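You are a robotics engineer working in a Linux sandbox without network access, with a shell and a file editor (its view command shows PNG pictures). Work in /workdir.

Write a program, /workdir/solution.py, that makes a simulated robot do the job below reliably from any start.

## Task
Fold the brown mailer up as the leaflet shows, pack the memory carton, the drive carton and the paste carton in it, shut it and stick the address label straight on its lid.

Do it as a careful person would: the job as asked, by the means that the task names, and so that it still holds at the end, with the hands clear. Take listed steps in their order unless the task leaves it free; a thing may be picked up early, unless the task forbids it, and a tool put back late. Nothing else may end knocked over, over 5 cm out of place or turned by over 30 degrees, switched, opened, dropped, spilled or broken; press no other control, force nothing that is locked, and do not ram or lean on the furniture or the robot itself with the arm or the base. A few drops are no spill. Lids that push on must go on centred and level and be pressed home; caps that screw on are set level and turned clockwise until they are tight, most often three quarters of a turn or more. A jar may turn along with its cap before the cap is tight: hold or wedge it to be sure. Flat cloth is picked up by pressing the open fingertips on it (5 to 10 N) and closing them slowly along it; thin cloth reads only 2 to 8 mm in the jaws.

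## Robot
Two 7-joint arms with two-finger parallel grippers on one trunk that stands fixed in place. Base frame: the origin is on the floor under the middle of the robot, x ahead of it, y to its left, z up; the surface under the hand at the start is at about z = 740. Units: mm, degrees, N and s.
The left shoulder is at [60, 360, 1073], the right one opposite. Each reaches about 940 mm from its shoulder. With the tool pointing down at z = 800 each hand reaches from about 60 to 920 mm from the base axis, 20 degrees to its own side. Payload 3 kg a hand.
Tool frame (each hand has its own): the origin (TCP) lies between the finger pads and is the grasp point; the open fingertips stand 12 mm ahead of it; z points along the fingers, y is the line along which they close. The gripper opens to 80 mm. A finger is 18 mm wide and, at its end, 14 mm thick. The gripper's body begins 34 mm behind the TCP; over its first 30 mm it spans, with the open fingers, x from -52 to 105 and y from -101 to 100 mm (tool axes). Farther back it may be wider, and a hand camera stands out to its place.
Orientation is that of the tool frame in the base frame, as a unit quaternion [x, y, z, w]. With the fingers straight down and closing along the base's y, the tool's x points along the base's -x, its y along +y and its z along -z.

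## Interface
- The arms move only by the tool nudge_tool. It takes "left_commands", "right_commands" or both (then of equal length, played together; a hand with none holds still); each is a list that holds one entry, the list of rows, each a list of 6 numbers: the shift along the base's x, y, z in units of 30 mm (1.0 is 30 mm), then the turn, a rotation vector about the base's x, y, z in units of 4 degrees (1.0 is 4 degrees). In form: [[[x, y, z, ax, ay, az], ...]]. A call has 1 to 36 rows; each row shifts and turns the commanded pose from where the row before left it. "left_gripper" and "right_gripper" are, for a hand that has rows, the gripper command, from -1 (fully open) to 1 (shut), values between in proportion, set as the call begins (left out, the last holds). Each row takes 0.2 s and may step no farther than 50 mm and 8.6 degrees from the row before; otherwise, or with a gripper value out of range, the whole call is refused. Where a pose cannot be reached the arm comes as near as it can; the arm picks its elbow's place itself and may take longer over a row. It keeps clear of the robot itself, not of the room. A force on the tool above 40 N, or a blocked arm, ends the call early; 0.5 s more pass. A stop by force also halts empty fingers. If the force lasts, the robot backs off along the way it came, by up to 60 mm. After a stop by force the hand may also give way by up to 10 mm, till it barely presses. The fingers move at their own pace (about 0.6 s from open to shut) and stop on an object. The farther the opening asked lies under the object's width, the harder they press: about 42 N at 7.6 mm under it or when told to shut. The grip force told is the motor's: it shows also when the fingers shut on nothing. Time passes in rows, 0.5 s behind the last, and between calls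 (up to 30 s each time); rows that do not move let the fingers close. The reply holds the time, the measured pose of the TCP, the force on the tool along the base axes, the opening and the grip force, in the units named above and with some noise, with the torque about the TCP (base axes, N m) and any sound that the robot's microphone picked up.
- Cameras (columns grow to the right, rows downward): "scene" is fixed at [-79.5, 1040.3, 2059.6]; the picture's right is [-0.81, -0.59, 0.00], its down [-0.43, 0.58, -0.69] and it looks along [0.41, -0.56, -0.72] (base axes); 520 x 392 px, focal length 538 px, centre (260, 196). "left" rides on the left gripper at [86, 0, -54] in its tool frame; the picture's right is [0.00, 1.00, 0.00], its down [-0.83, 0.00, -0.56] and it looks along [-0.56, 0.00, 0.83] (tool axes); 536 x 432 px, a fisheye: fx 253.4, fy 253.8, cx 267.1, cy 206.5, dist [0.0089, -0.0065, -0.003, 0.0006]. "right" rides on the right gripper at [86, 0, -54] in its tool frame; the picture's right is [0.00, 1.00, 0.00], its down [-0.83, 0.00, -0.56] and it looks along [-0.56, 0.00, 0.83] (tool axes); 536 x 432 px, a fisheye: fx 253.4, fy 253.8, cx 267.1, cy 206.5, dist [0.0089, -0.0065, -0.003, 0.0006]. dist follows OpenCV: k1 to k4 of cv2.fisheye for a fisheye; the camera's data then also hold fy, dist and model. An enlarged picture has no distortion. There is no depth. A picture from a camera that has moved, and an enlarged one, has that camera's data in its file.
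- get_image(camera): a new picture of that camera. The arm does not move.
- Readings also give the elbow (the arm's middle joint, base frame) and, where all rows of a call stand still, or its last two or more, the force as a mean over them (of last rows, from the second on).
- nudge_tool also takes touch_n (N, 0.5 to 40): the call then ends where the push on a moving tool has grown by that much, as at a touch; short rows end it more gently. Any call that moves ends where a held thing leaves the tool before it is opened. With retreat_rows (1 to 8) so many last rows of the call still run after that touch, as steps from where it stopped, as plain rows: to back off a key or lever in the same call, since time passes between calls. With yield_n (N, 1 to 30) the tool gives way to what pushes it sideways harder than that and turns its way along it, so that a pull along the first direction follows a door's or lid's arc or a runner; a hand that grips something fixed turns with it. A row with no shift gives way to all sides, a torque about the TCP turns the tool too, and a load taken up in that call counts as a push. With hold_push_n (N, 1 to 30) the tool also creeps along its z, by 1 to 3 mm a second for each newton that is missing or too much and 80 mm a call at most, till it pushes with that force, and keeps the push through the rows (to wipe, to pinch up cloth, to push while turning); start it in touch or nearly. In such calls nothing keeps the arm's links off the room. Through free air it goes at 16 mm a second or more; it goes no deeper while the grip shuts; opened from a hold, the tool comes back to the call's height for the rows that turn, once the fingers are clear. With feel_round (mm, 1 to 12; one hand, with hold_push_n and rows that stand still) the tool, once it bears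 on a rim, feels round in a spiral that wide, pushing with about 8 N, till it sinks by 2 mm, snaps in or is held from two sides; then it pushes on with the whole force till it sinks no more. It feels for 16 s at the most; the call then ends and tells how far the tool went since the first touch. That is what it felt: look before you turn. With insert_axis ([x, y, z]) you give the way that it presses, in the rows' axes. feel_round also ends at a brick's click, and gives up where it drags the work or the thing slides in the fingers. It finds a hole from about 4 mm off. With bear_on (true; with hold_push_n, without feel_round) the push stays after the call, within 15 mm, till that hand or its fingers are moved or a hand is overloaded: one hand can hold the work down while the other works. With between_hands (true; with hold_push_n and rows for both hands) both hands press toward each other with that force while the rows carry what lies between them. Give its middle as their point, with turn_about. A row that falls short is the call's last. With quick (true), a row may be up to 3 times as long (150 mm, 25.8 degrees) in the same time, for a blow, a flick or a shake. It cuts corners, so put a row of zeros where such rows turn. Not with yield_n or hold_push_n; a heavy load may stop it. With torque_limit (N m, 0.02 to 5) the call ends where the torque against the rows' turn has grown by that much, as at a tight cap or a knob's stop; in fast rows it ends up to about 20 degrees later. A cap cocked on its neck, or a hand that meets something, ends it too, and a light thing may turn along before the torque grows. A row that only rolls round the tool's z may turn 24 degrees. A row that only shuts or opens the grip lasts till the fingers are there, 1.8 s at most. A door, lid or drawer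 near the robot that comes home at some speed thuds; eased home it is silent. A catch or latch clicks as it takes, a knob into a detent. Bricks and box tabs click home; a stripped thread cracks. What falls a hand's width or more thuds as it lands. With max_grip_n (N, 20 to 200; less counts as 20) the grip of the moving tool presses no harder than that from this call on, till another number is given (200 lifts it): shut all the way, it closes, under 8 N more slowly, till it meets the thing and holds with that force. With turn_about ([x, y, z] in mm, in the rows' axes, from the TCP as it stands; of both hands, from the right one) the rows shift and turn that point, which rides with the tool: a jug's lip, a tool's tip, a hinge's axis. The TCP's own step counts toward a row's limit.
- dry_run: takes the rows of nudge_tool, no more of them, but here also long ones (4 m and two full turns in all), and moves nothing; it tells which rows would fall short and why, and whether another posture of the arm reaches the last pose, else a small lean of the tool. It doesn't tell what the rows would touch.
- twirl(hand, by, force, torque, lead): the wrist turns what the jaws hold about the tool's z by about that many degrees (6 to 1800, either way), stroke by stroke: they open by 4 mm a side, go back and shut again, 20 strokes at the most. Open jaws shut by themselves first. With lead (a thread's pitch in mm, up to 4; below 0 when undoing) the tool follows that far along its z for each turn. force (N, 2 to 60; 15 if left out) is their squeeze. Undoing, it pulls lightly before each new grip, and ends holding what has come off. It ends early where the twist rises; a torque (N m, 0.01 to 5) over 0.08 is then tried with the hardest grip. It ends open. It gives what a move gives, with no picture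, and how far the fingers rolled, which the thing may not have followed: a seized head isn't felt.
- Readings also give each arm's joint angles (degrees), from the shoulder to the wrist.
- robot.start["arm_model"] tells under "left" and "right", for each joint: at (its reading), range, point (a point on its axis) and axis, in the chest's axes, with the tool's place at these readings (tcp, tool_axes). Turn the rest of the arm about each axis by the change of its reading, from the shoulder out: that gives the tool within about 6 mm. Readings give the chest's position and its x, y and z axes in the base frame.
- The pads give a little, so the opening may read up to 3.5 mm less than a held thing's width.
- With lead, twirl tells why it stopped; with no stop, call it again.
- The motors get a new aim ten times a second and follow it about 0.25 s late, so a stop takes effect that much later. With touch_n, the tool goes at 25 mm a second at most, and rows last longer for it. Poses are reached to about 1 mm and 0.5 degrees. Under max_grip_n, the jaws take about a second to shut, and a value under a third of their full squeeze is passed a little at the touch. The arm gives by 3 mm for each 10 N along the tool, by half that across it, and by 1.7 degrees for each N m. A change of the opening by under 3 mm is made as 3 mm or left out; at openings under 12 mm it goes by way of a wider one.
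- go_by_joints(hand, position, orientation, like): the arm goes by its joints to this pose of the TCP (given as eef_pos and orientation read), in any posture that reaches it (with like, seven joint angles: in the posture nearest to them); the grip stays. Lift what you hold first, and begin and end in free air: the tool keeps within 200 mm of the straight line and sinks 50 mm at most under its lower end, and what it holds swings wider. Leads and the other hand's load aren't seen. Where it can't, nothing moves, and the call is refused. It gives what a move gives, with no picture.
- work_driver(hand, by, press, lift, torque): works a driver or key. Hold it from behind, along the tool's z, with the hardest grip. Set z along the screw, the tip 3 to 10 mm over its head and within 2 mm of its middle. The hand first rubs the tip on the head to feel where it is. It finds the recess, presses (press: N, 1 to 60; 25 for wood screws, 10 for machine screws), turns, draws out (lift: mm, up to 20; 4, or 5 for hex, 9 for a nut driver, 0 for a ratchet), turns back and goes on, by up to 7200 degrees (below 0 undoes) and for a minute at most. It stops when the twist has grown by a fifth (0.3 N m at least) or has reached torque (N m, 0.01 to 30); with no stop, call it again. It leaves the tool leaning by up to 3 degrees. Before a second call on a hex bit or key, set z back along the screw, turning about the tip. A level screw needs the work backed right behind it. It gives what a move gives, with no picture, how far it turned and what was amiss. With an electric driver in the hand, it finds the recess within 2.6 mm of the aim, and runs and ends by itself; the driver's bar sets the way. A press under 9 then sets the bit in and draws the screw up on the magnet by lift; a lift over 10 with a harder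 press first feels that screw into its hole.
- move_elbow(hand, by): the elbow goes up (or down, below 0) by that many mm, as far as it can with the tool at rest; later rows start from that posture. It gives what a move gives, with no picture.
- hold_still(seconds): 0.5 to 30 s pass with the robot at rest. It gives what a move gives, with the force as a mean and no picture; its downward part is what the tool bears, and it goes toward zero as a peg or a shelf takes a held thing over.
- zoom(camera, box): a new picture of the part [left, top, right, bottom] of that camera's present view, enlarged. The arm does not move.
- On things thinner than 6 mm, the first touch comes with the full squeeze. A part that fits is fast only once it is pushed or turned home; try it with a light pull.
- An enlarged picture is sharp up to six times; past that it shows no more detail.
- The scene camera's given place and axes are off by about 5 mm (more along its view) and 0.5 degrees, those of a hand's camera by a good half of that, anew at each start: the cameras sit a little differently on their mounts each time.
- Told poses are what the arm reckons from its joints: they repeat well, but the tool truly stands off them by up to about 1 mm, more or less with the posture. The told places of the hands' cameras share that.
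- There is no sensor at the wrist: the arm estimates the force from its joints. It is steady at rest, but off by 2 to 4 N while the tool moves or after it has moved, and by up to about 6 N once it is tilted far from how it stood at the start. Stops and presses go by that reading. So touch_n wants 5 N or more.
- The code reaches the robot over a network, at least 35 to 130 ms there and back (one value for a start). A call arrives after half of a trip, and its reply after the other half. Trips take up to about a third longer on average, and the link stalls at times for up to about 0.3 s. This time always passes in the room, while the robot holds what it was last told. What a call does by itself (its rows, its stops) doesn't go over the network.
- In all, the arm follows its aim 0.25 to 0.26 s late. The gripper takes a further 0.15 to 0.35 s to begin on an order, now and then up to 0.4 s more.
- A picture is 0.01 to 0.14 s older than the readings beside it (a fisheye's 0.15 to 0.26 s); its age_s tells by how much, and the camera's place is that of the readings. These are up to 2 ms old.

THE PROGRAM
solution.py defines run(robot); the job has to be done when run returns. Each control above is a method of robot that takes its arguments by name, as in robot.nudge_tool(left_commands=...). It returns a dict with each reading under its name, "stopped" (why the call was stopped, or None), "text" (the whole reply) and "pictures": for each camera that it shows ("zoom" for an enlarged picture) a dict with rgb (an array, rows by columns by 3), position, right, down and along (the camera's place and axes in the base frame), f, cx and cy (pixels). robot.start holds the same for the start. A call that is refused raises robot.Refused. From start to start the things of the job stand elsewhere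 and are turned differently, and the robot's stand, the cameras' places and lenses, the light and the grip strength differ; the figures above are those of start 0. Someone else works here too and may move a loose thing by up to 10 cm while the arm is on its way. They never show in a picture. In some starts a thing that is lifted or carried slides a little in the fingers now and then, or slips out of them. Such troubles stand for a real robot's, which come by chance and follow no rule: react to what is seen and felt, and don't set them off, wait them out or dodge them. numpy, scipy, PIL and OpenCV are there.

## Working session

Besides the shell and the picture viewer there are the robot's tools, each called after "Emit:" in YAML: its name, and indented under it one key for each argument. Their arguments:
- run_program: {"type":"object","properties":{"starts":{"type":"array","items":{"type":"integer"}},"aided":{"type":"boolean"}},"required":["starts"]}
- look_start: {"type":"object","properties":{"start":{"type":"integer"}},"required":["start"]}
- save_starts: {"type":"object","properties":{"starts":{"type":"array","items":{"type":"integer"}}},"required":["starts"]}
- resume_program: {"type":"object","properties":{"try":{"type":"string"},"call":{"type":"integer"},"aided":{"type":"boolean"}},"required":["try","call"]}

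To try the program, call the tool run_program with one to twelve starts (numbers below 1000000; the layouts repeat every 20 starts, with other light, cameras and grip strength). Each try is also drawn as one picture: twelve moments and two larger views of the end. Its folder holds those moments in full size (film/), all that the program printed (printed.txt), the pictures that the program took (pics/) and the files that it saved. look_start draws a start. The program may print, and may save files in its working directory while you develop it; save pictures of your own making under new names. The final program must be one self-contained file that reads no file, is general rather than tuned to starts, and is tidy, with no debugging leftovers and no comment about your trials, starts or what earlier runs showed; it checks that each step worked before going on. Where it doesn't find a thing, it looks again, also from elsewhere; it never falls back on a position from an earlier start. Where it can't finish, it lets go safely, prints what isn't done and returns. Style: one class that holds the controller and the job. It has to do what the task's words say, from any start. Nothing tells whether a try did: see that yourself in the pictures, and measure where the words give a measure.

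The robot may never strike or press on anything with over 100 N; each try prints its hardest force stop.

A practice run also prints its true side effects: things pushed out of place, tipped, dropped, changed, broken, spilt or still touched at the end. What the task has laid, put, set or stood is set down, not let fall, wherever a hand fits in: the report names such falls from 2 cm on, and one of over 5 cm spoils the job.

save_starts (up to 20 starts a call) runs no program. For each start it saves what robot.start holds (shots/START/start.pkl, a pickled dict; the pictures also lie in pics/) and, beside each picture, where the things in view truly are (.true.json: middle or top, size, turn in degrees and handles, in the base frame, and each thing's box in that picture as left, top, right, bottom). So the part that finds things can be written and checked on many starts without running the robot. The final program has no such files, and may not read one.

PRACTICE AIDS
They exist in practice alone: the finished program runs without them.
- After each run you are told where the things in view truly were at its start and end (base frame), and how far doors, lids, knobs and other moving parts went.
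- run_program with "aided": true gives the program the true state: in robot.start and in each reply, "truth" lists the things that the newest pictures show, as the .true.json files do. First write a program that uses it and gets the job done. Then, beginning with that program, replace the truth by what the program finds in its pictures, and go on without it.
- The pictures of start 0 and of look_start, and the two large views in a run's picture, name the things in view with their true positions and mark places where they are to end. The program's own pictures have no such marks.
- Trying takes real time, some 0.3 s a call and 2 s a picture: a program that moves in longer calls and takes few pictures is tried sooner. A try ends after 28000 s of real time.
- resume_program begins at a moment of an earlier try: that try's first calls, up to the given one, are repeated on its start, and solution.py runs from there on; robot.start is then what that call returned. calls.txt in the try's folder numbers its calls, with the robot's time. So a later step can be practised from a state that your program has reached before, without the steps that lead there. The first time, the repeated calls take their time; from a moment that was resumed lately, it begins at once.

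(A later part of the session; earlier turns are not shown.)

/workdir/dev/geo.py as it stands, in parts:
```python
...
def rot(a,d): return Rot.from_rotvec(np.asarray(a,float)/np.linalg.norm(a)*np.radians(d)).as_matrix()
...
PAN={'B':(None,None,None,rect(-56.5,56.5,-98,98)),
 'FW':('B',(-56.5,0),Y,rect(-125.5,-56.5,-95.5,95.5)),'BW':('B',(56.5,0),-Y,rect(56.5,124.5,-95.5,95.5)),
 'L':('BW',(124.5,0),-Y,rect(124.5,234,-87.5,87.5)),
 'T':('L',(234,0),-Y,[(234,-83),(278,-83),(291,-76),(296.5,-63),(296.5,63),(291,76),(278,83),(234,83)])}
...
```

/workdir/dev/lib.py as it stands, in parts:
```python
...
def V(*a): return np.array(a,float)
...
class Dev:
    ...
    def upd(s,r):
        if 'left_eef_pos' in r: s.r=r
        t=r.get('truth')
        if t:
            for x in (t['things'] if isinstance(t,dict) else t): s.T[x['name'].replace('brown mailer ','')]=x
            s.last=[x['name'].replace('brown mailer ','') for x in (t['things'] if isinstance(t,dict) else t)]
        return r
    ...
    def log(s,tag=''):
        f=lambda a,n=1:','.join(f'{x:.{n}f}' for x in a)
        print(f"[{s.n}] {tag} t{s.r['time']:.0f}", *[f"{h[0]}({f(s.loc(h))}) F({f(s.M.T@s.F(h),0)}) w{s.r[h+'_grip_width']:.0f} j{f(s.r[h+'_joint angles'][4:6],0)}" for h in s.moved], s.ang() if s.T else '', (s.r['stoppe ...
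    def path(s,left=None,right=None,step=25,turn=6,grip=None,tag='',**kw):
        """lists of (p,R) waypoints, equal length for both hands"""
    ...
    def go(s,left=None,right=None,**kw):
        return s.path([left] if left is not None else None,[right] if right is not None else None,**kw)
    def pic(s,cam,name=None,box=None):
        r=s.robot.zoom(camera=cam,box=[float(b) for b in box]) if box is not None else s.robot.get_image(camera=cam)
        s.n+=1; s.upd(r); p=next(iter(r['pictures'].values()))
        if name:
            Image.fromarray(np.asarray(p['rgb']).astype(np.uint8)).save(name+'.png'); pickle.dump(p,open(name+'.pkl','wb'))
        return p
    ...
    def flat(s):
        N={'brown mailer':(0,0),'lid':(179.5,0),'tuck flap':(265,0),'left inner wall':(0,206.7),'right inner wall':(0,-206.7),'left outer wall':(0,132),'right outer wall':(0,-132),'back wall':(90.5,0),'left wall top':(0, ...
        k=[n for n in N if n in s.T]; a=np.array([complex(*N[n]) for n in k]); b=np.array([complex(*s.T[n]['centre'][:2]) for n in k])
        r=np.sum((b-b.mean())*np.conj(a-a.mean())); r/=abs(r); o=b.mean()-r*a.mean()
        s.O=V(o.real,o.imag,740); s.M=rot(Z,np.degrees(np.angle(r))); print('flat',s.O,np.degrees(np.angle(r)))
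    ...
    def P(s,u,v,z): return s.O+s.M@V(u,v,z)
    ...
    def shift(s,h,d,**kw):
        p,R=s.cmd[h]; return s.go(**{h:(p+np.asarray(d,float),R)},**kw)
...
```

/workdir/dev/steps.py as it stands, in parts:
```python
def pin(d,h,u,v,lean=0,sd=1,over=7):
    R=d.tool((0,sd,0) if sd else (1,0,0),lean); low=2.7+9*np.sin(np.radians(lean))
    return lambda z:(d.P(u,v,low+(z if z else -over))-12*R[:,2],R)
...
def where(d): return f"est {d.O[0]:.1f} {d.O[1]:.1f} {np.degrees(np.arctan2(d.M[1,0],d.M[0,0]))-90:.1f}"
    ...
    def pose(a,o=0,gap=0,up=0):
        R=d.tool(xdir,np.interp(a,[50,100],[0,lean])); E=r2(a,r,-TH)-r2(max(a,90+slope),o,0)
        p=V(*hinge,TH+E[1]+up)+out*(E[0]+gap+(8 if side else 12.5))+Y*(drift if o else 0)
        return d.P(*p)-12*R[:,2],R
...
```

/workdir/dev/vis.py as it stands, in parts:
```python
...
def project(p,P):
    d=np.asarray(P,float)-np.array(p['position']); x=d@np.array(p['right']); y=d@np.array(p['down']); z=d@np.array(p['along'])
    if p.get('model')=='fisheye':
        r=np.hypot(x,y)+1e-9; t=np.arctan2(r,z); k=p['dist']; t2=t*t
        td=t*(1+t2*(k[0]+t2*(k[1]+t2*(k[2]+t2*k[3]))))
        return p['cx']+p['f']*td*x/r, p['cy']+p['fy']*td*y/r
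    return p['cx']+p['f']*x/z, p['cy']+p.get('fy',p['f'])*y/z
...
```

```bash
cd /workdir && cat dev/geo.py && cat dev/mk.sh && cat dev/mont.py && cat dev/steps_x.py
```

```text
import numpy as np, pickle, cv2
from scipy.spatial.transform import Rotation as Rot
np.set_printoptions(precision=1, suppress=True, linewidth=200)
X,Y,Z=np.eye(3)
def V(*a): return np.array(a,float)
def rot(a,d): return Rot.from_rotvec(np.asarray(a,float)/np.linalg.norm(a)*np.radians(d)).as_matrix()
def mir(p): return [(u,-v) for u,v in p]
def rect(u0,u1,v0,v1): return [(u0,v0),(u1,v0),(u1,v1),(u0,v1)]
ear=[(60,95.5),(60,146),(63,148.5),(108,148.5),(122,124),(123.5,95.5)]
wing=[(128,87),(130,100),(138,115),(153,132),(174,147),(208,147),(228,87)]
# name: parent, hinge point, axis, polygon
PAN={'B':(None,None,None,rect(-56.5,56.5,-98,98)),
 'FW':('B',(-56.5,0),Y,rect(-125.5,-56.5,-95.5,95.5)),'BW':('B',(56.5,0),-Y,rect(56.5,124.5,-95.5,95.5)),
 'L':('BW',(124.5,0),-Y,rect(124.5,234,-87.5,87.5)),
 'T':('L',(234,0),-Y,[(234,-83),(278,-83),(291,-76),(296.5,-63),(296.5,63),(291,76),(278,83),(234,83)])}
for s,n in ((1,'L'),(-1,'R')):
    m=(lambda p:p) if s>0 else mir
    PAN[n+'BE']=('BW',(0,s*95.2),s*X,m(ear)); PAN[n+'FE']=('FW',(0,s*95.2),s*X,m([(-u,v) for u,v in ear]))
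    PAN[n+'LW']=('L',(0,s*87),s*X,m(wing))
    PAN[n+'OW']=('B',(0,s*98),s*X,m(rect(-58.5,58.5,98,166.3))); PAN[n+'WT']=(n+'OW',(0,s*166.3),s*X,m(rect(-58.5,58.5,166.3,173.1)))
    PAN[n+'IW']=(n+'WT',(0,s*173.1),s*X,m([(-54,173.1),(54,173.1),(51,240.5),(-51,240.5)]))
def sample(poly,step=7):
    p=np.array(poly,float); out=[]
    for a,b in zip(p,np.roll(p,-1,0)):
        n=max(1,int(np.linalg.norm(b-a)/3.5)); out+=[a+(b-a)*k/n for k in range(n)]
    lo,hi=p.min(0),p.max(0)
    for u in np.arange(lo[0]+3,hi[0],step):
        for v in np.arange(lo[1]+3,hi[1],step):
            if cv2.pointPolygonTest(p.astype(np.float32),(float(u),float(v)),False)>0: out.append((u,v))
    return np.column_stack([np.array(out),np.full(len(out),1.35)])
PTS={n:sample(v[3]) for n,v in PAN.items()}
def fk(A):
    T={}
    for n,(par,h,ax,_) in PAN.items():
        if par is None: T[n]=(np.eye(3),np.zeros(3)); continue
        R=rot(ax,A.get(n,0)); c=V(*h,1.35); Rp,tp=T[par]; T[n]=(Rp@R,Rp@(c-R@c)+tp)
    return T
def cloud(A): T=fk(A); return {n:PTS[n]@T[n][0].T+T[n][1] for n in PAN}
def box(p,c,h,r=0):
    q=np.abs(p-c)-(np.array(h)-r); return np.linalg.norm(np.maximum(q,0),axis=1)+np.minimum(q.max(1),0)-r
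def caps(p,a,b,r):
    a,b=V(*a),V(*b); t=np.clip((p-a)@(b-a)/((b-a)@(b-a)),0,1); return np.linalg.norm(p-a-t[:,None]*(b-a),axis=1)-r
def parts(p,g):
    out={}
    for s,n in ((1,'f+'),(-1,'f-')):
        th=14+12*np.clip((12-p[:,2])/46,0,1); q=np.column_stack([np.abs(p[:,0])-9,np.abs(s*p[:,1]-g/2-th/2)-th/2,np.abs(p[:,2]+11)-23])
        out[n]=np.linalg.norm(np.maximum(q,0),axis=1)+np.minimum(q.max(1),0)
    out['body']=box(p,V(0,0,-67),(31.5,101,33),8); out['block']=box(p,V(-41,0,-65),(11,18,23))
    out['cam']=np.minimum(box(p,V(90,0,-54),(16,14,18),3),caps(p,(31,0,-98),(88,0,-58),6))
    r=np.hypot(p[:,0],p[:,1]); out['wrist']=np.minimum(np.maximum(r-47,np.abs(p[:,2]+180)-80),box(p,V(0,0,-118),(32,90,18),10))
    return out
def corners(g):
    c=[(x,s*y,12) for x in(-9,9) for s in(1,-1) for y in(g/2,g/2+14)]
    b=[(x,y,z) for x in(-29,29) for y in(-98,98) for z in(-36,-98)]
    return {'f':np.array(c),'body':np.array(b,float),'cam':np.array([(x,y,z) for x in(75,105) for y in(-14,14) for z in(-36,-72)],float),'block':np.array([(-52,y,z) for y in(-18,18) for z in(-42,-88)],float)}
def clear(pose,g,C,skip=()):
    """sorted list of (clearance, part, panel)"""
    p,R=pose; names=list(C); allp=np.vstack([C[n] for n in names]); idx=np.cumsum([0]+[len(C[n]) for n in names])
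    S=parts((allp-p)@R,g); out=[]
    for k,dv in S.items():
        m=np.minimum.reduceat(dv,idx[:-1])
        out+=[(float(x)-1.35,k,n) for x,n in zip(m,names) if (k,n) not in skip]
    for k,c in corners(g).items():
        if (k,'table') not in skip: out.append((float((c@R.T+p)[:,2].min()),k,'table'))
    return sorted(out)
def show(c,n=4): return ' '.join(f'{k}/{p}:{x:.0f}' for x,k,p in c[:n])
def frame(z,x):
    z=np.asarray(z,float)/np.linalg.norm(z); x=np.asarray(x,float)-z*np.dot(x,z); x/=np.linalg.norm(x); return np.column_stack([x,np.cross(z,x),z])
class Fake:
    M=np.eye(3); O=np.zeros(3)
    def P(s,u,v,z): return V(u,v,z)
    def tool(s,xdir,tilt=0):
        x=V(*xdir); x/=np.linalg.norm(x); return frame(-Z*np.cos(np.radians(tilt))-x*np.sin(np.radians(tilt)),x)
AM=pickle.load(open('/workdir/shots/14/start.pkl','rb'))['arm_model']
def arm_fk(h,q):
    m=AM[h]; R=np.eye(3); t=np.zeros(3); ax=[]; pt=[]
    for a,c,q0,qi in zip(m['axis'],m['point'],m['at'],q):
        a=V(*a); c=V(*c); ax.append(R@a); pt.append(R@c+t+V(0,0,1073)); Q=rot(a,qi-q0); t=R@(c-Q@c)+t; R=R@Q
    return R@V(*m['tcp'])+t+V(0,0,1073),R@np.array(m['tool_axes']).T,np.array(ax),np.array(pt)
def ik(h,pose,q,it=40,centre=0.0):
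    lim=np.array(AM[h]['range']); q=np.array(q,float); mid=lim.mean(1); half=(lim[:,1]-lim[:,0])/2
    for _ in range(it):
        p,R,ax,pt=arm_fk(h,q); e=np.r_[(pose[0]-p)/300,Rot.from_matrix(pose[1]@R.T).as_rotvec()]
        J=np.vstack([np.cross(ax,p-pt).T/300,ax.T]); Ji=J.T@np.linalg.inv(J@J.T+1e-3*np.eye(6))
        x=(q-mid)/half; dq=Ji@e*min(1,.3/max(np.linalg.norm(e),1e-9))-centre*(np.eye(7)-Ji@J)@(x**7)
        q=np.clip(q+np.degrees(dq),lim[:,0],lim[:,1])
        if np.linalg.norm(e)<1e-3 and not centre: break
    return q,np.linalg.norm(e)*300
def ik1(h,pose,q,j1,it=60):
    """IK with the first joint fixed"""
    lim=np.array(AM[h]['range']); q=np.array(q,float); q0=q[0]
    for k in range(it):
        q[0]=q0+(j1-q0)*min(1,(k+1)/20)
        p,R,ax,pt=arm_fk(h,q); e=np.r_[(pose[0]-p)/300,Rot.from_matrix(pose[1]@R.T).as_rotvec()]
        J=np.vstack([np.cross(ax,p-pt).T/300,ax.T])[:,1:]
        q[1:]=np.clip(q[1:]+np.degrees(J.T@np.linalg.solve(J@J.T+1e-3*np.eye(6),e)*min(1,.3/max(np.linalg.norm(e),1e-9))),lim[1:,0],lim[1:,1])
    return q,np.linalg.norm(e)*300
def seg(a,b,n=12): return a+np.linspace(0,1,n)[:,None]*(b-a)
def arm_caps(h,q):
    p,R,ax,pt=arm_fk(h,q); w=pt[4]; a5=ax[4]*np.sign(ax[4]@(w-pt[3])); n=ax[5]*(-1 if h=='left' else 1); z=R[:,2]
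    return {'fore':(seg(pt[3],w-230*a5),60),'plate':(seg(w+85*n,w-190*a5+70*n),40),'w5':(seg(w-10*n,w+80*n),52),'l6':(seg(w,p-207*z),46),'col':(seg(p-120*z,p-225*z),46),
            'hand':(seg(p-68*z-70*R[:,1],p-68*z+70*R[:,1]),34),'block':(seg(p-55*z-35*R[:,0],p-78*z-35*R[:,0]),18),'cam':(seg(p-54*z+90*R[:,0],p-95*z+30*R[:,0]),16),'l7':(seg(p-120*z+55*R[:,0],p-135*z+55*R[:,0]),30)}
def arm_gap(ql,qr):
    A,B=arm_caps('left',ql),arm_caps('right',qr)
    return sorted((float(np.linalg.norm(a[:,None]-b[None],axis=2).min()-ra-rb),i,j) for i,(a,ra) in A.items() for j,(b,rb) in B.items())
from scipy.spatial.transform import Slerp
def track(h,q,poses,n=12):
    q=np.array(q,float)
    for p1,R1 in poses:
        p0,R0,_,_=arm_fk(h,q); S=Slerp([0,1],Rot.from_matrix([R0,R1]))
        for t in np.linspace(0,1,n+1)[1:]: q,e=ik(h,(p0+t*(p1-p0),S(t).as_matrix()),q,it=8)
    return q
#!/bin/bash
cd /workdir/dev; cat lib.py steps.py $1 > ../solution.py
import sys,glob,os
from PIL import Image, ImageDraw
# mont.py rundir cols scale names...
d=sys.argv[1]
if d=='last': d=sorted(glob.glob('/workdir/runs/*'))[-1]
elif not os.path.isdir(d): d=glob.glob(f'/workdir/runs/{d}*')[0]
cols=int(sys.argv[2]); sc=float(sys.argv[3])
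fs=[]
for n in sys.argv[4:]: fs+=sorted(glob.glob(f'{d}/{n}.png'))
ims=[Image.open(f).convert('RGB') for f in fs]
w=int(max(i.size[0] for i in ims)*sc); h=int(max(i.size[1] for i in ims)*sc)
M=Image.new('RGB',(w*cols,h*((len(ims)+cols-1)//cols)))
for k,i in enumerate(ims):
    i=i.resize((int(i.size[0]*sc),int(i.size[1]*sc)),Image.LANCZOS); ImageDraw.Draw(i).text((3,3),os.path.basename(fs[k])[:-4],fill=(255,255,0))
    M.paste(i,((k%cols)*w,(k//cols)*h))
M.save('/tmp/z.png'); print(d,len(ims))
def pin(d,h,u,v,lean=0,sd=1,over=7):
    R=d.tool((0,sd,0),lean); low=2.7+9*np.sin(np.radians(lean))
    return lambda z:(d.P(u,v,low+(z if z else -over))-12*R[:,2],R)
def planar(d,h):
    p,R=d.pose(h); return (p+12*R[:,2])*V(1,1,0),np.degrees(np.arctan2(R[1,1],R[0,1]))
def attach(d,h): d.att=(h,*planar(d,h),d.O.copy(),d.M.copy())
def follow(d):
    h,p0,y0,O,M=d.att; p,y=planar(d,h); Q=rot(Z,y-y0); d.O=p+Q@(O-p0); d.M=Q@M
def where(d): return f"est {d.O[0]:.1f} {d.O[1]:.1f} {np.degrees(np.arctan2(d.M[1,0],d.M[0,0]))-90:.1f}"
def push(d,h,axis,force,rises,tag=''):
    d.upd(d.robot.nudge_tool(**{h+'_commands':[[[0,0,z/30,0,0,0] for z in rises]]},hold_push_n=force,insert_axis=[float(x) for x in axis])); d.n+=1; d.moved=(h,)
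    d.cmd[h]=(d.pose(h)[0]+axis*force*.35,d.cmd[h][1])
    if tag: d.log(tag)
    return -d.F(h)@axis
def edge_lift(d,h,pose,inward,r,top,force=9):
    """pose(a,r,up): the finger at the edge of a flap standing at angle a"""
    d.p(h,[pose(0,r+7,6),pose(0,r+7,-.5)],step=14)
    push(d,h,d.M@inward,force,[0,0,0,.3,.3,.3,0],'edge')
    f=push(d,h,d.M@inward,force,[0,1,1.5,2,2.5,3,3,3,3],'lift'); follow(d)
    if f<3.5: raise SystemExit
    a0=np.degrees(np.arcsin(19/r)); r0=r-(d.pose(h)[0]-pose(a0,r)[0])@(d.M@inward)/np.cos(np.radians(a0)); print('r0',round(r0,1),where(d))
    d.p(h,[pose(a,np.interp(a,[a0,50,70,100],[r0-3.5,r-5,r-4,r-4])) for a in range(25,top+1,5)],step=8,tag='arc')
def set_pin(d,h,A):
    d.p(h,[A(4)],step=30); d.p(h,[A(0)],step=4,tag='pin'); attach(d,h)
def raise_wing(d):
    H,W=L,Rr; RW=d.tool((0,-1,0)); B=pin(d,H,180,45,10,over=8)
    def wing(a,r,up=0):
        E=r2(a,r,-TH); return d.P(191,-87-E[0]-9,TH+E[1]+12+up),RW
    d.go(**{H:B(70),W:wing(0,67,70)},grip={W:0,H:66},step=48,turn=8.5)
    set_pin(d,H,B)
    edge_lift(d,W,wing,Y,60,105)
    d.wait(2)
    d.p(W,[wing(105,75),wing(70,100)],step=25,tag='free'); follow(d)
    C=pin(d,H,0,200,5,over=9)
    d.p(H,[B(20),(d.P(100,150,90),C(0)[1]),C(40)],step=40,turn=8.5,grip={H:80}); set_pin(d,H,C)
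def raise_front(d):
    W=Rr; RW=d.tool((0,-1,0))
    def fw(a,r,up=0):
        E=r2(a,r,-TH); return d.P(-56.5-E[0]-14,60,TH+E[1]+12+up),RW
    d.p(W,[(d.P(-150,-100,130),RW),fw(0,76,60)],grip={W:0},step=45,turn=8.5)
    edge_lift(d,W,fw,X,69,100,12); follow(d)
    d.p(W,[fw(a,60) for a in (108,116,124,130,135)],step=10,tag='over')
    d.wait(4)
    d.p(W,[fw(a,60) for a in (120,100,80,65)]+[fw(70,100)],step=25,tag='rest'); follow(d); print(where(d))
def lift_back(d):
    W=Rr
    d.p(W,[hold_wing(d,0,62,0,95)],grip={W:44},step=40,turn=8.5)
    d.p(W,[hold_wing(d,0,62)],step=20,tag='in')
    d.p(W,[hold_wing(d,0,62)],grip={W:0},tag='grasp')
    wf=lambda a:np.interp(a,[0,100],[62,0])
    for A in ((5,10,15,20),(28,36,44,52,60),(68,76,84,92,100),(108,116,124,130,135)):
        d.p(W,[hold_wing(d,a,wf(a),bend=min(8,a/2)) for a in A],step=25,turn=8.5,tag=f'c{A[-1]}')
    d.wait(4)
    d.scene_zoom(d.P(0,0,60),260,'c0')
    d.p(W,[hold_wing(d,a,0) for a in range(126,77,-8)],step=25,turn=8.5,tag='back')
    d.p(W,[hold_wing(d,78,0)],grip={W:30})
    d.p(W,[hold_wing(d,78,0,0,100)],step=25,tag='off')
    d.p(W,[(d.P(20,-230,190),d.tool((0,-1,0),0))],step=40,turn=8.5)
def grab_front(d,sd):
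    H=HAND[sd]
    d.p(H,[fw_pose(d,sd,80,115)],grip={H:44},step=45,turn=8.5)
    d.p(H,[fw_pose(d,sd,80)],step=25)
    d.p(H,[fw_pose(d,sd,80)],grip={H:0})
    d.p(H,[fw_pose(d,sd,a) for a in (85,90)],tag='upright')
def ears(d,sd):
    W=HAND[sd]; RW=d.tool((-1,0,0))
    def front(e,z=45,rho=30):
        t=np.radians(e); o=TH+9*abs(np.cos(t))+15*abs(np.sin(t))
        return d.P(-56.5+rho*np.sin(t)-o*np.cos(t),sd*(95+rho*np.cos(t)+o*np.sin(t)),z+12),RW
    def back(e,out=0,up=0):
        t=np.radians(e); yaw=min(max(e,0),90); k=np.radians(e-yaw)
        o=TH+16*abs(np.cos(k))+9*abs(np.sin(k)); rho=np.interp(e,[40,90],[40,30])+out
        u0=np.interp(e,[-20,0,20,60,90,130],[70,66,58,58,66,72])
        R=d.tool((-np.sin(np.radians(yaw)),sd*np.cos(np.radians(yaw)),0),np.interp(e,[25,80],[28,0]))
        tip=d.P(u0-rho*np.sin(t)+o*np.cos(t),sd*(95+rho*np.cos(t)+o*np.sin(t)),np.interp(e,[40,90],[34,42])+up)
        return tip-12*R[:,2],R
    d.p(W,[back(-15,55,50),back(-15,30),back(-15)],grip={W:0},step=40,turn=8.5,tag='behind')
    for A in ((0,10,20,30),(40,50,60),(70,80,90),(100,110,120,132)):
        d.p(W,[back(e) for e in A],step=15,turn=8.5,tag=f'b{A[-1]}')
    d.wait(4)
    d.p(W,[back(110),back(90),(d.P(25,sd*135,54),RW),(d.P(10,sd*150,112),RW)],step=30,tag='rest')
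    d.p(W,[front(-20,100),front(-20)],step=35)
    d.p(W,[front(e) for e in range(0,131,13)],step=20,tag='ear130')
    d.wait(4)
    d.p(W,[front(110),front(90),front(60),front(50),front(50,100)],step=30,tag='rest')
def hold_wing(d,a,w,phi=0,rho=47,cam=-1,sd=-1,bend=0):
    e0=V(np.cos(np.radians(a)),0,np.sin(np.radians(a))); a=a+bend; e1=V(np.cos(np.radians(a)),0,np.sin(np.radians(a))); n=V(-e1[2],0,e1[0])
    wd=np.cos(np.radians(w))*sd*Y+np.sin(np.radians(w))*n
    p=V(56.5,sd*87.5,TH)+68*e0+66*e1+rho*wd; c,s=np.cos(np.radians(phi)),np.sin(np.radians(phi))
    return d.P(*p),d.M@frame(-(c*wd+s*e1),cam*(c*e1-s*wd))
def lift_inner(d,sd):
    W=HAND[sd]; RW=d.tool((-1,0,0))
    def iw(a,r,up=0):
        E=V(169.7,TH)+r2(a,r,-TH); return d.P(0,sd*(E[0]+14),E[1]+12+up),RW
    d.p(W,[iw(0,78,100),iw(0,78,30)],grip={W:0},step=45,turn=8.5)
    edge_lift(d,W,iw,-sd*Y,70.8,110)
    d.wait(1)
    d.p(W,[iw(110,85),iw(60,100)],step=25,tag='free')
def from_grip(d,sd):
    attach(d,HAND[sd])
```

View /workdir/start0/pics/000_scene.png

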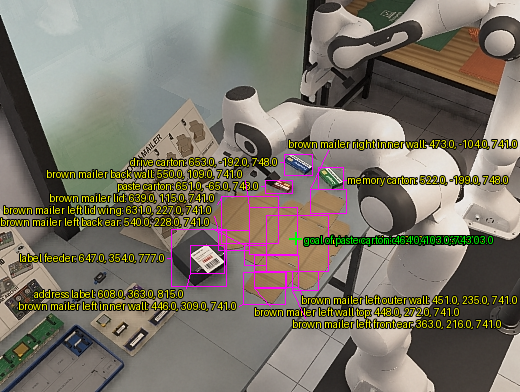

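View /workdir/dev/blank_ortho.png

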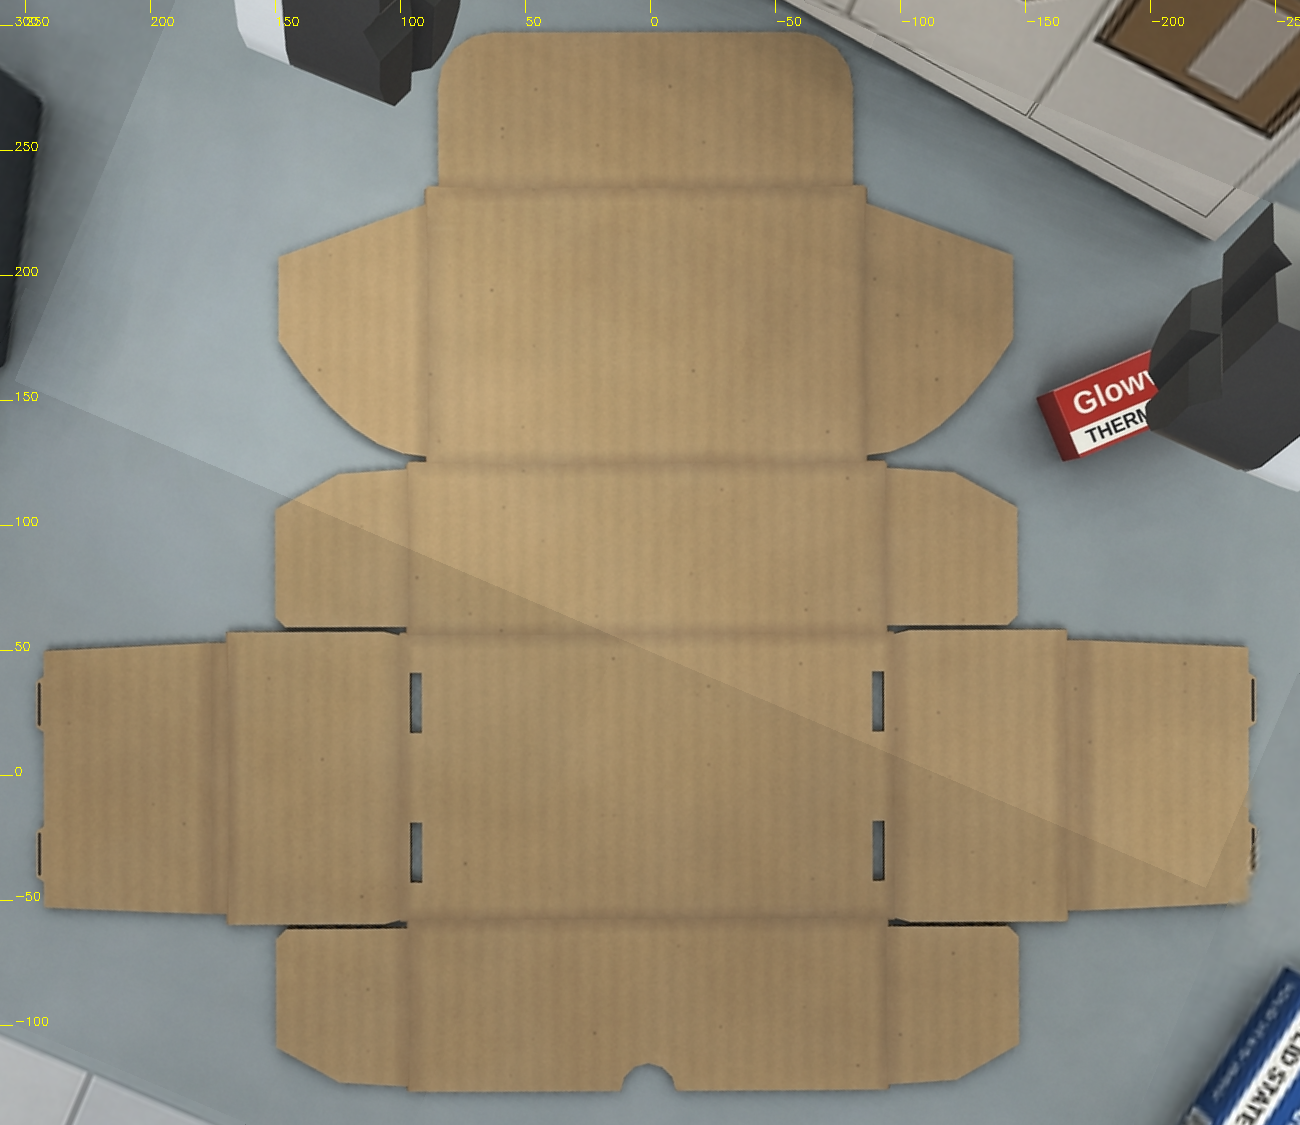

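```bash
cd /workdir && cat dev/maps.py; cat dev/vis.py | head -60; python3 - <<'E'
import json,glob
t=json.load(open(glob.glob('/workdir/shots/14/pics/*scene*.true.json')[0]))
for x in (t['things'] if isinstance(t,dict) else t):
    if 'brown mailer ' not in x['name'] or 'lid'==x['name'][-3:]: print(x)
E
```

```text
import pickle,json,numpy as np,cv2,sys
from PIL import Image,ImageDraw
def proj(c,P):
    d=P-np.array(c['position']); x=d@np.array(c['right']); y=d@np.array(c['down']); z=d@np.array(c['along'])
    if c.get('dist') is not None and len(c.get('dist',[])):
        r=np.hypot(x,y)+1e-9; t=np.arctan2(r,z); k=c['dist']; td=t*(1+k[0]*t**2+k[1]*t**4+k[2]*t**6+k[3]*t**8)
        return c['cx']+c['f']*td*x/r, c['cy']+c['fy']*td*y/r
    return c['cx']+c['f']*x/z,c['cy']+c['f']*y/z
S=[int(a) for a in sys.argv[2:]]; cam=sys.argv[1]
sc=2.6; W,H=int(1200/sc),int(900/sc)
M=Image.new('RGB',(W*3,H*((len(S)+2)//3)))
for k,s in enumerate(S):
    st=pickle.load(open(f'/workdir/shots/{s}/start.pkl','rb'))
    ys,xs=np.meshgrid(650-np.arange(W)*sc,1100-np.arange(H)*sc)
    P=np.stack([xs,ys,np.full_like(xs,740)],-1)
    def warp(n):
        c=st['pictures'][n]; u,v=proj(c,P)
        return cv2.remap(np.asarray(c['rgb']).astype(np.uint8),u.astype(np.float32),v.astype(np.float32),cv2.INTER_LINEAR)
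    im=warp(cam) if cam!='hands' else np.where((ys>0)[...,None],warp('left'),warp('right'))
    im=Image.fromarray(im); d=ImageDraw.Draw(im)
    for x in range(200,1101,100): d.text((0,(1100-x)/sc-5),str(x),fill=(255,255,0))
    for y in range(-500,601,200): d.text(((650-y)/sc-8,H-12),str(y),fill=(255,255,0))
    d.text((W//2,2),str(s),fill=(255,0,0))
    M.paste(im,((k%3)*W,(k//3)*H))
M.save('/tmp/z.png')
import numpy as np, pickle, cv2
from PIL import Image
def project(p,P):
    d=np.asarray(P,float)-np.array(p['position']); x=d@np.array(p['right']); y=d@np.array(p['down']); z=d@np.array(p['along'])
    if p.get('model')=='fisheye':
        r=np.hypot(x,y)+1e-9; t=np.arctan2(r,z); k=p['dist']; t2=t*t
        td=t*(1+t2*(k[0]+t2*(k[1]+t2*(k[2]+t2*k[3]))))
        return p['cx']+p['f']*td*x/r, p['cy']+p['fy']*td*y/r
    return p['cx']+p['f']*x/z, p['cy']+p.get('fy',p['f'])*y/z
def ortho(p,O,A,B,ra,rb,res):
    a=np.arange(ra[0],ra[1],res); b=np.arange(rb[0],rb[1],res)
    P=O+a[None,:,None]*A+b[:,None,None]*B
    u,v=project(p,P)
    return cv2.remap(np.asarray(p['rgb']).astype(np.uint8),(u-.5).astype(np.float32),(v-.5).astype(np.float32),cv2.INTER_LINEAR)
{'name': 'brown mailer', 'centre': [451.0, 35.0, 741.0], 'size': [196.0, 113.0, 3.0], 'yaw': -82.0, 'tilt': 0, 'foot_top_z': [740.0, 743.0], 'box': [225, 222, 326, 291]}
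{'name': 'memory carton', 'centre': [798.0, -246.0, 748.0], 'size': [85.0, 46.0, 16.0], 'yaw': 85.0, 'tilt': 0, 'foot_top_z': [740.0, 756.0], 'box': [192, 151, 229, 171]}
{'name': 'drive carton', 'centre': [484.0, -247.0, 748.0], 'size': [98.0, 40.0, 16.0], 'yaw': 158.0, 'tilt': 0, 'foot_top_z': [740.0, 756.0], 'box': [307, 175, 352, 201]}
{'name': 'paste carton', 'centre': [646.0, -228.0, 748.0], 'size': [90.0, 28.0, 17.0], 'yaw': -40.0, 'tilt': 0, 'foot_top_z': [740.0, 757.0], 'box': [248, 164, 273, 187]}
{'name': 'address label', 'centre': [600.0, 312.0, 815.0], 'size': [60.0, 85.0, 0.0], 'yaw': -72.0, 'tilt': 0, 'foot_top_z': [814.0, 816.0], 'box': [52, 253, 129, 285]}
{'name': 'label feeder', 'centre': [639.0, 325.0, 777.0], 'size': [120.0, 118.0, 75.0], 'yaw': -72.0, 'tilt': 0, 'foot_top_z': [740.0, 815.0], 'box': [2, 241, 122, 338]}
{'name': 'brown mailer lid', 'centre': [629.0, 61.0, 741.0], 'moves': 'turns', 'axis': [0.14, -0.99, 0.0], 'pivot': [574.0, 53.0, 741.0], 'now': -0.0, 'shut_open': [90.0, 0.0], 'box': [136, 208, 235, 263]}
```

```bash
cd /workdir && cat > dev/layouts.py <<'E'
import json,glob,sys,numpy as np
from PIL import Image,ImageDraw
sys.path.insert(0,'/workdir/dev')
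import geo,pickle
from vis import project
import cv2
def truth(s):
    T={}
    for f in glob.glob(f'/workdir/shots/{s}/pics/*.true.json'):
        t=json.load(open(f))
        for x in (t['things'] if isinstance(t,dict) else t): T[x['name']]=x
    return T
def poly(x):
    a=np.radians(x['yaw']); w,h=x['size'][0]/2,x['size'][1]/2
    return [(x['centre'][0]+i*w*np.cos(a)-j*h*np.sin(a),x['centre'][1]+i*w*np.sin(a)+j*h*np.cos(a)) for i,j in((1,1),(1,-1),(-1,-1),(-1,1))]
if __name__=='__main__':
    sc=3.6; W,H=int(1150/sc),int(950/sc); M=Image.new('RGB',(W*5,H*4))
    for s in range(20):
        st=pickle.load(open(f'/workdir/shots/{s}/start.pkl','rb')); T=truth(s)
        ys,xs=np.meshgrid(620-np.arange(W)*sc,1100-np.arange(H)*sc); P=np.stack([xs,ys,np.full_like(xs,740)],-1)
        def warp(n):
            c=st['pictures'][n]; u,v=project(c,P); return cv2.remap(np.asarray(c['rgb']).astype(np.uint8),u.astype(np.float32),v.astype(np.float32),cv2.INTER_LINEAR)
        im=Image.fromarray(np.where((ys>0)[...,None],warp('left'),warp('right'))); d=ImageDraw.Draw(im)
        px=lambda p:[((620-y)/sc,(1100-x)/sc) for x,y in p]
        for n,c in (('label feeder','yellow'),('address label','white'),('memory carton','lime'),('drive carton','cyan'),('paste carton','red')):
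            if n in T: d.polygon(px(poly(T[n])),outline=c)
        m=T['brown mailer']; R=geo.rot(geo.Z,m['yaw']+90)[:2,:2]
        for n,v in geo.PAN.items(): d.polygon(px([R@np.array(p)+m['centre'][:2] for p in v[3]]),outline='orange')
        d.text((3,3),f"{s} ({m['centre'][0]:.0f},{m['centre'][1]:.0f}) {m['yaw']+90:.0f}",fill='red'); M.paste(im,((s%5)*W,(s//5)*H))
    M.save('/tmp/z.png')
E
python3 dev/layouts.py
```

```text
(no output)
```

View /tmp/z.png

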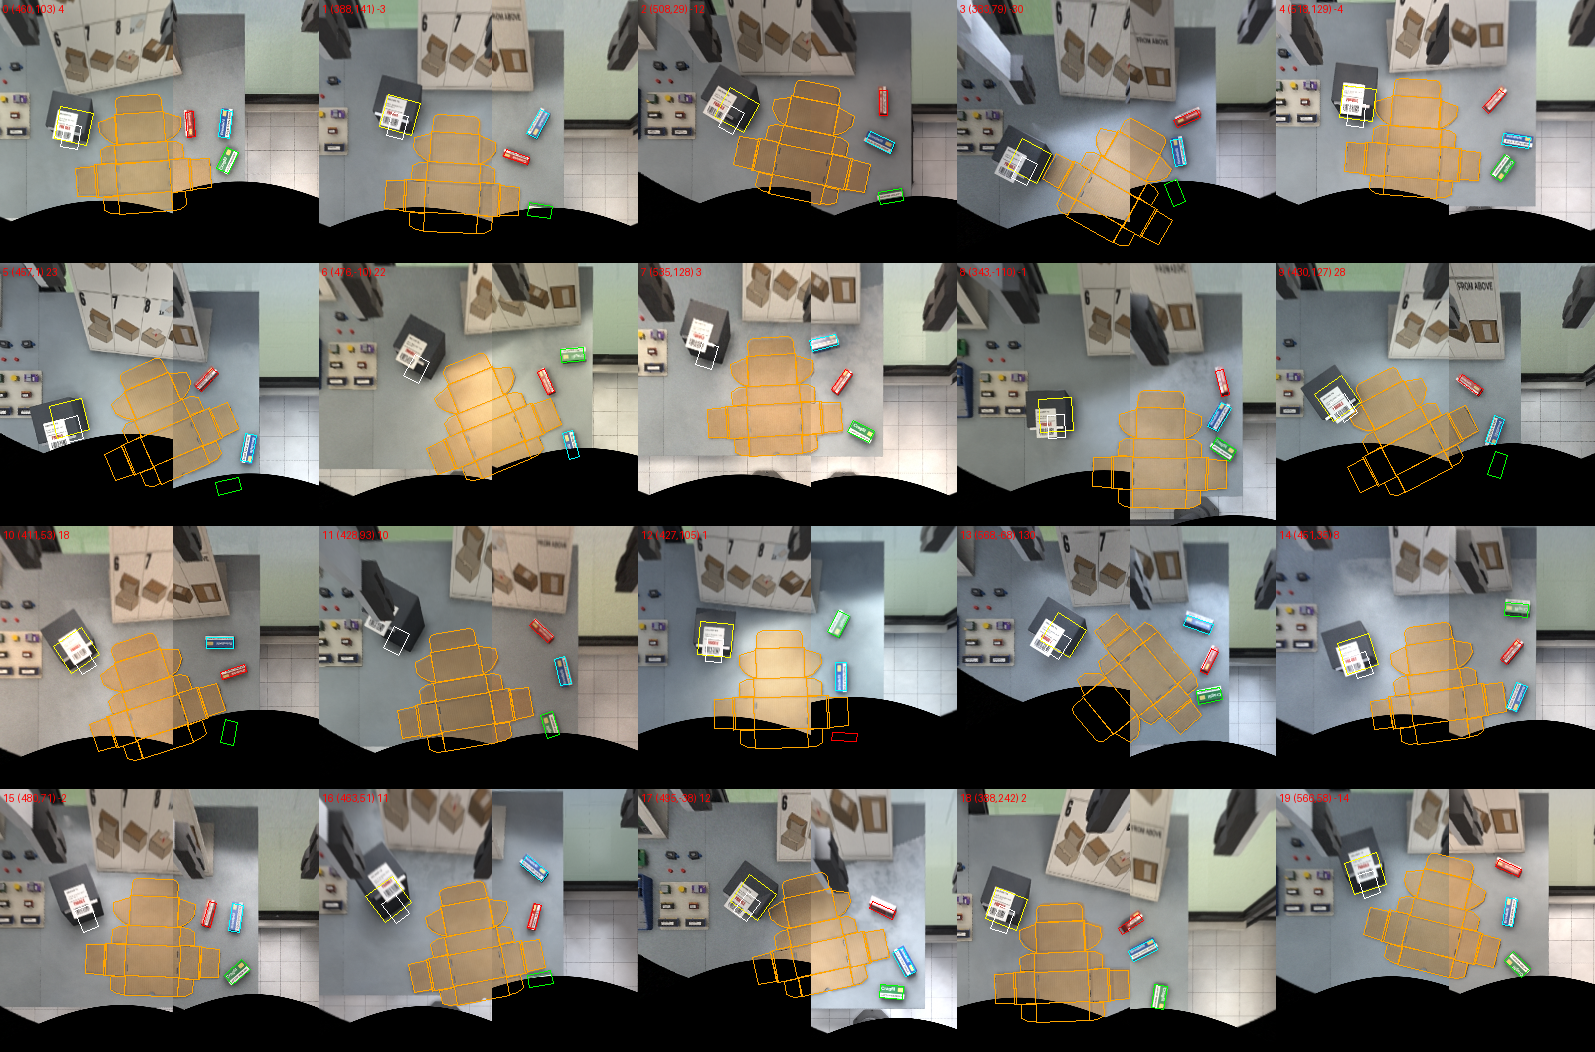

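```bash
cd /workdir && cat > dev/e25.py <<'E'
def slide(d,hands,centre,shift,turn,force,n):
    a={}
    for h in hands:
        p,R=d.pose(h); rows=[]; last=p
        for k in range(1,n+1):
            q=centre+rot(Z,turn*k/n)@(p-centre)+shift*k/n; rows.append(list((q-last)/30)+[0,0,turn/n/4]); last=q
        a[h+'_commands']=[[[0]*6]*3+rows]
    d.upd(d.robot.nudge_tool(**a,hold_push_n=force)); d.n+=1; d.moved=tuple(hands)
    for h in hands: d.cmd[h]=d.pose(h)
    d.log(f'slide {shift} {turn}')
def run(robot):
    d=Dev(robot); d.flat()
    A=pin(d,Rr,0,0,0,-1)
    d.p(Rr,[A(70),A(4)],grip={Rr:80},step=48,turn=8.5); d.p(Rr,[A(-1)],step=4,tag='touch')
    c=d.P(0,0,0)
    slide(d,[Rr],c,V(40,0,0),0,8,6)
    slide(d,[Rr],c+V(40,0,0),V(0,0,0),-10,8,6)
    slide(d,[Rr],c+V(40,0,0),V(0,0,0),10,15,6)
    d.shift(Rr,40*Z); d.pic('scene'); d.flat()
    A=pin(d,Rr,0,-135,0,-1); B=pin(d,L,0,135,0,1)
    d.path(right=[A(50),A(4)],left=[B(50),B(4)],grip={L:80},step=48,turn=8.5); d.go(right=A(-1),left=B(-1),step=4,tag='touch2')
    c=d.P(0,0,0)
    slide(d,[L,Rr],c,V(0,0,0),-12,8,6)
    slide(d,[L,Rr],c,V(-30,0,0),12,8,6)
    d.go(right=(d.cmd[Rr][0]+40*Z,d.cmd[Rr][1]),left=(d.cmd[L][0]+40*Z,d.cmd[L][1]),tag='up')
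E
dev/mk.sh e25.py
```

```text
(no output)
```

Emit:
run_program:
  starts: [11]
  aided: true

```text
start 11: the program ran to its end; ended at 3 s after 1 calls; force stops 0; side effects: none; picture: runs/050_start11/film.png
truly, at the start (base frame, mm): brown mailer middle [428.0, 93.0, 741.0], turned -80.0 degrees; memory carton middle [384.0, -212.0, 748.0], turned 17.0 degrees; brown mailer inside top [431.0, 93.0, 743.0], turned -80.0 degrees; drive carton middle [577.0, -258.0, 748.0], turned 14.0 degrees; paste carton middle [723.0, -181.0, 748.0], turned 47.0 degrees; address label middle [685.0, 341.0, 815.0], turned -119.0 degrees; brown mailer left back ear middle [493.0, 227.0, 741.0], turned to 0.0 degrees (shut 90.0, open 0.0); brown mailer back wall middle [517.0, 109.0, 741.0], turned to -0.0 degrees (shut 90.0, open 0.0); brown mailer left outer wall middle [404.0, 223.0, 741.0], turned to -0.0 degrees (shut 90.0, open 0.0); brown mailer left lid wing middle [584.0, 235.0, 741.0], turned to 0.0 degrees (shut 90.0, open 0.0); brown mailer lid middle [604.0, 125.0, 741.0], turned to -0.0 degrees (shut 90.0, open 0.0); brown mailer left wall top middle [397.0, 260.0, 741.0], turned to 0.0 degrees (shut 90.0, open 0.0); brown mailer left inner wall middle [390.0, 296.0, 741.0], turned to 0.0 degrees (shut 90.0, open 0.0); brown mailer left front ear middle [318.0, 194.0, 741.0], turned to -0.0 degrees (shut 90.0, open 0.0); brown mailer front wall middle [339.0, 76.0, 741.0], turned to 0.0 degrees (shut 90.0, open 0.0); brown mailer right back ear middle [537.0, -9.0, 741.0], turned to 0.0 degrees (shut 90.0, open 0.0)
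truly, at the end (base frame, mm): brown mailer middle [428.0, 93.0, 741.0], turned -80.0 degrees; memory carton middle [384.0, -212.0, 748.0], turned 17.0 degrees; brown mailer inside top [431.0, 93.0, 743.0], turned -80.0 degrees; drive carton middle [577.0, -258.0, 748.0], turned 14.0 degrees; paste carton middle [723.0, -181.0, 748.0], turned 47.0 degrees; address label middle [685.0, 341.0, 815.0], turned -119.0 degrees; brown mailer right outer wall middle [452.0, -38.0, 741.0], turned to -0.0 degrees (shut 90.0, open 0.0); brown mailer right back ear middle [537.0, -9.0, 741.0], turned to 0.0 degrees (shut 90.0, open 0.0); brown mailer back wall middle [517.0, 109.0, 741.0], turned to -0.0 degrees (shut 90.0, open 0.0); brown mailer right wall top middle [458.0, -75.0, 741.0], turned to 0.0 degrees (shut 90.0, open 0.0); brown mailer right front ear middle [362.0, -42.0, 741.0], turned to -0.0 degrees (shut 90.0, open 0.0); brown mailer front wall middle [339.0, 76.0, 741.0], turned to 0.0 degrees (shut 90.0, open 0.0); brown mailer right inner wall middle [465.0, -111.0, 741.0], turned to 0.0 degrees (shut 90.0, open 0.0); brown mailer right lid wing middle [624.0, 15.0, 741.0], turned to 0.0 degrees (shut 90.0, open 0.0); brown mailer lid middle [604.0, 125.0, 741.0], turned to -0.0 degrees (shut 90.0, open 0.0); brown mailer left outer wall middle [404.0, 223.0, 741.0], turned to -0.0 degrees (shut 90.0, open 0.0)
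truly, parts that move: brown mailer left back ear turns from 90 (shut) to 0 (open) degrees: 0 at the start, 0 to 0 on the way, 0 at the end; brown mailer back wall turns from 90 (shut) to 0 (open) degrees: -0 at the start, -0 to -0 on the way, -0 at the end; brown mailer left outer wall turns from 90 (shut) to 0 (open) degrees: -0 at the start, -0 to -0 on the way, -0 at the end; brown mailer left lid wing turns from 90 (shut) to 0 (open) degrees: 0 at the start, 0 to 0 on the way, 0 at the end; brown mailer lid turns from 90 (shut) to 0 (open) degrees: -0 at the start, -0 to -0 on the way, -0 at the end; brown mailer left wall top turns from 90 (shut) to 0 (open) degrees: 0 at the start, 0 to 0 on the way, 0 at the end; brown mailer left inner wall turns from 90 (shut) to 0 (open) degrees: 0 at the start, 0 to 0 on the way, 0 at the end; brown mailer left front ear turns from 90 (shut) to 0 (open) degrees: -0 at the start, -0 to -0 on the way, -0 at the end
flat [427.7  92.9 740. ] 10.402880576088176
  !! 1 right err 125.8 18.1 rm can: row 10 (row 10: the arm would meet the other arm; short by 7.0 mm and 2.0 degrees)
[1] short t3 r(6.9,-61.8,128.0) F(0,1,2) w80 j-11,35  | M [428, 93, 741] -80 t0  ched as far as the arm can: row 10 (row 10: the arm would meet the other arm; short by 7.0 mm and 2.0 degrees)
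```

```bash
cd /workdir && sed -i 's|    d.p(Rr,\[A(70),A(4)\],grip|    d.shift(L,V(30,170,0),step=48)\n    d.p(Rr,[A(70),A(4)],grip|' dev/e25.py && dev/mk.sh e25.py
```

```text
(no output)
```

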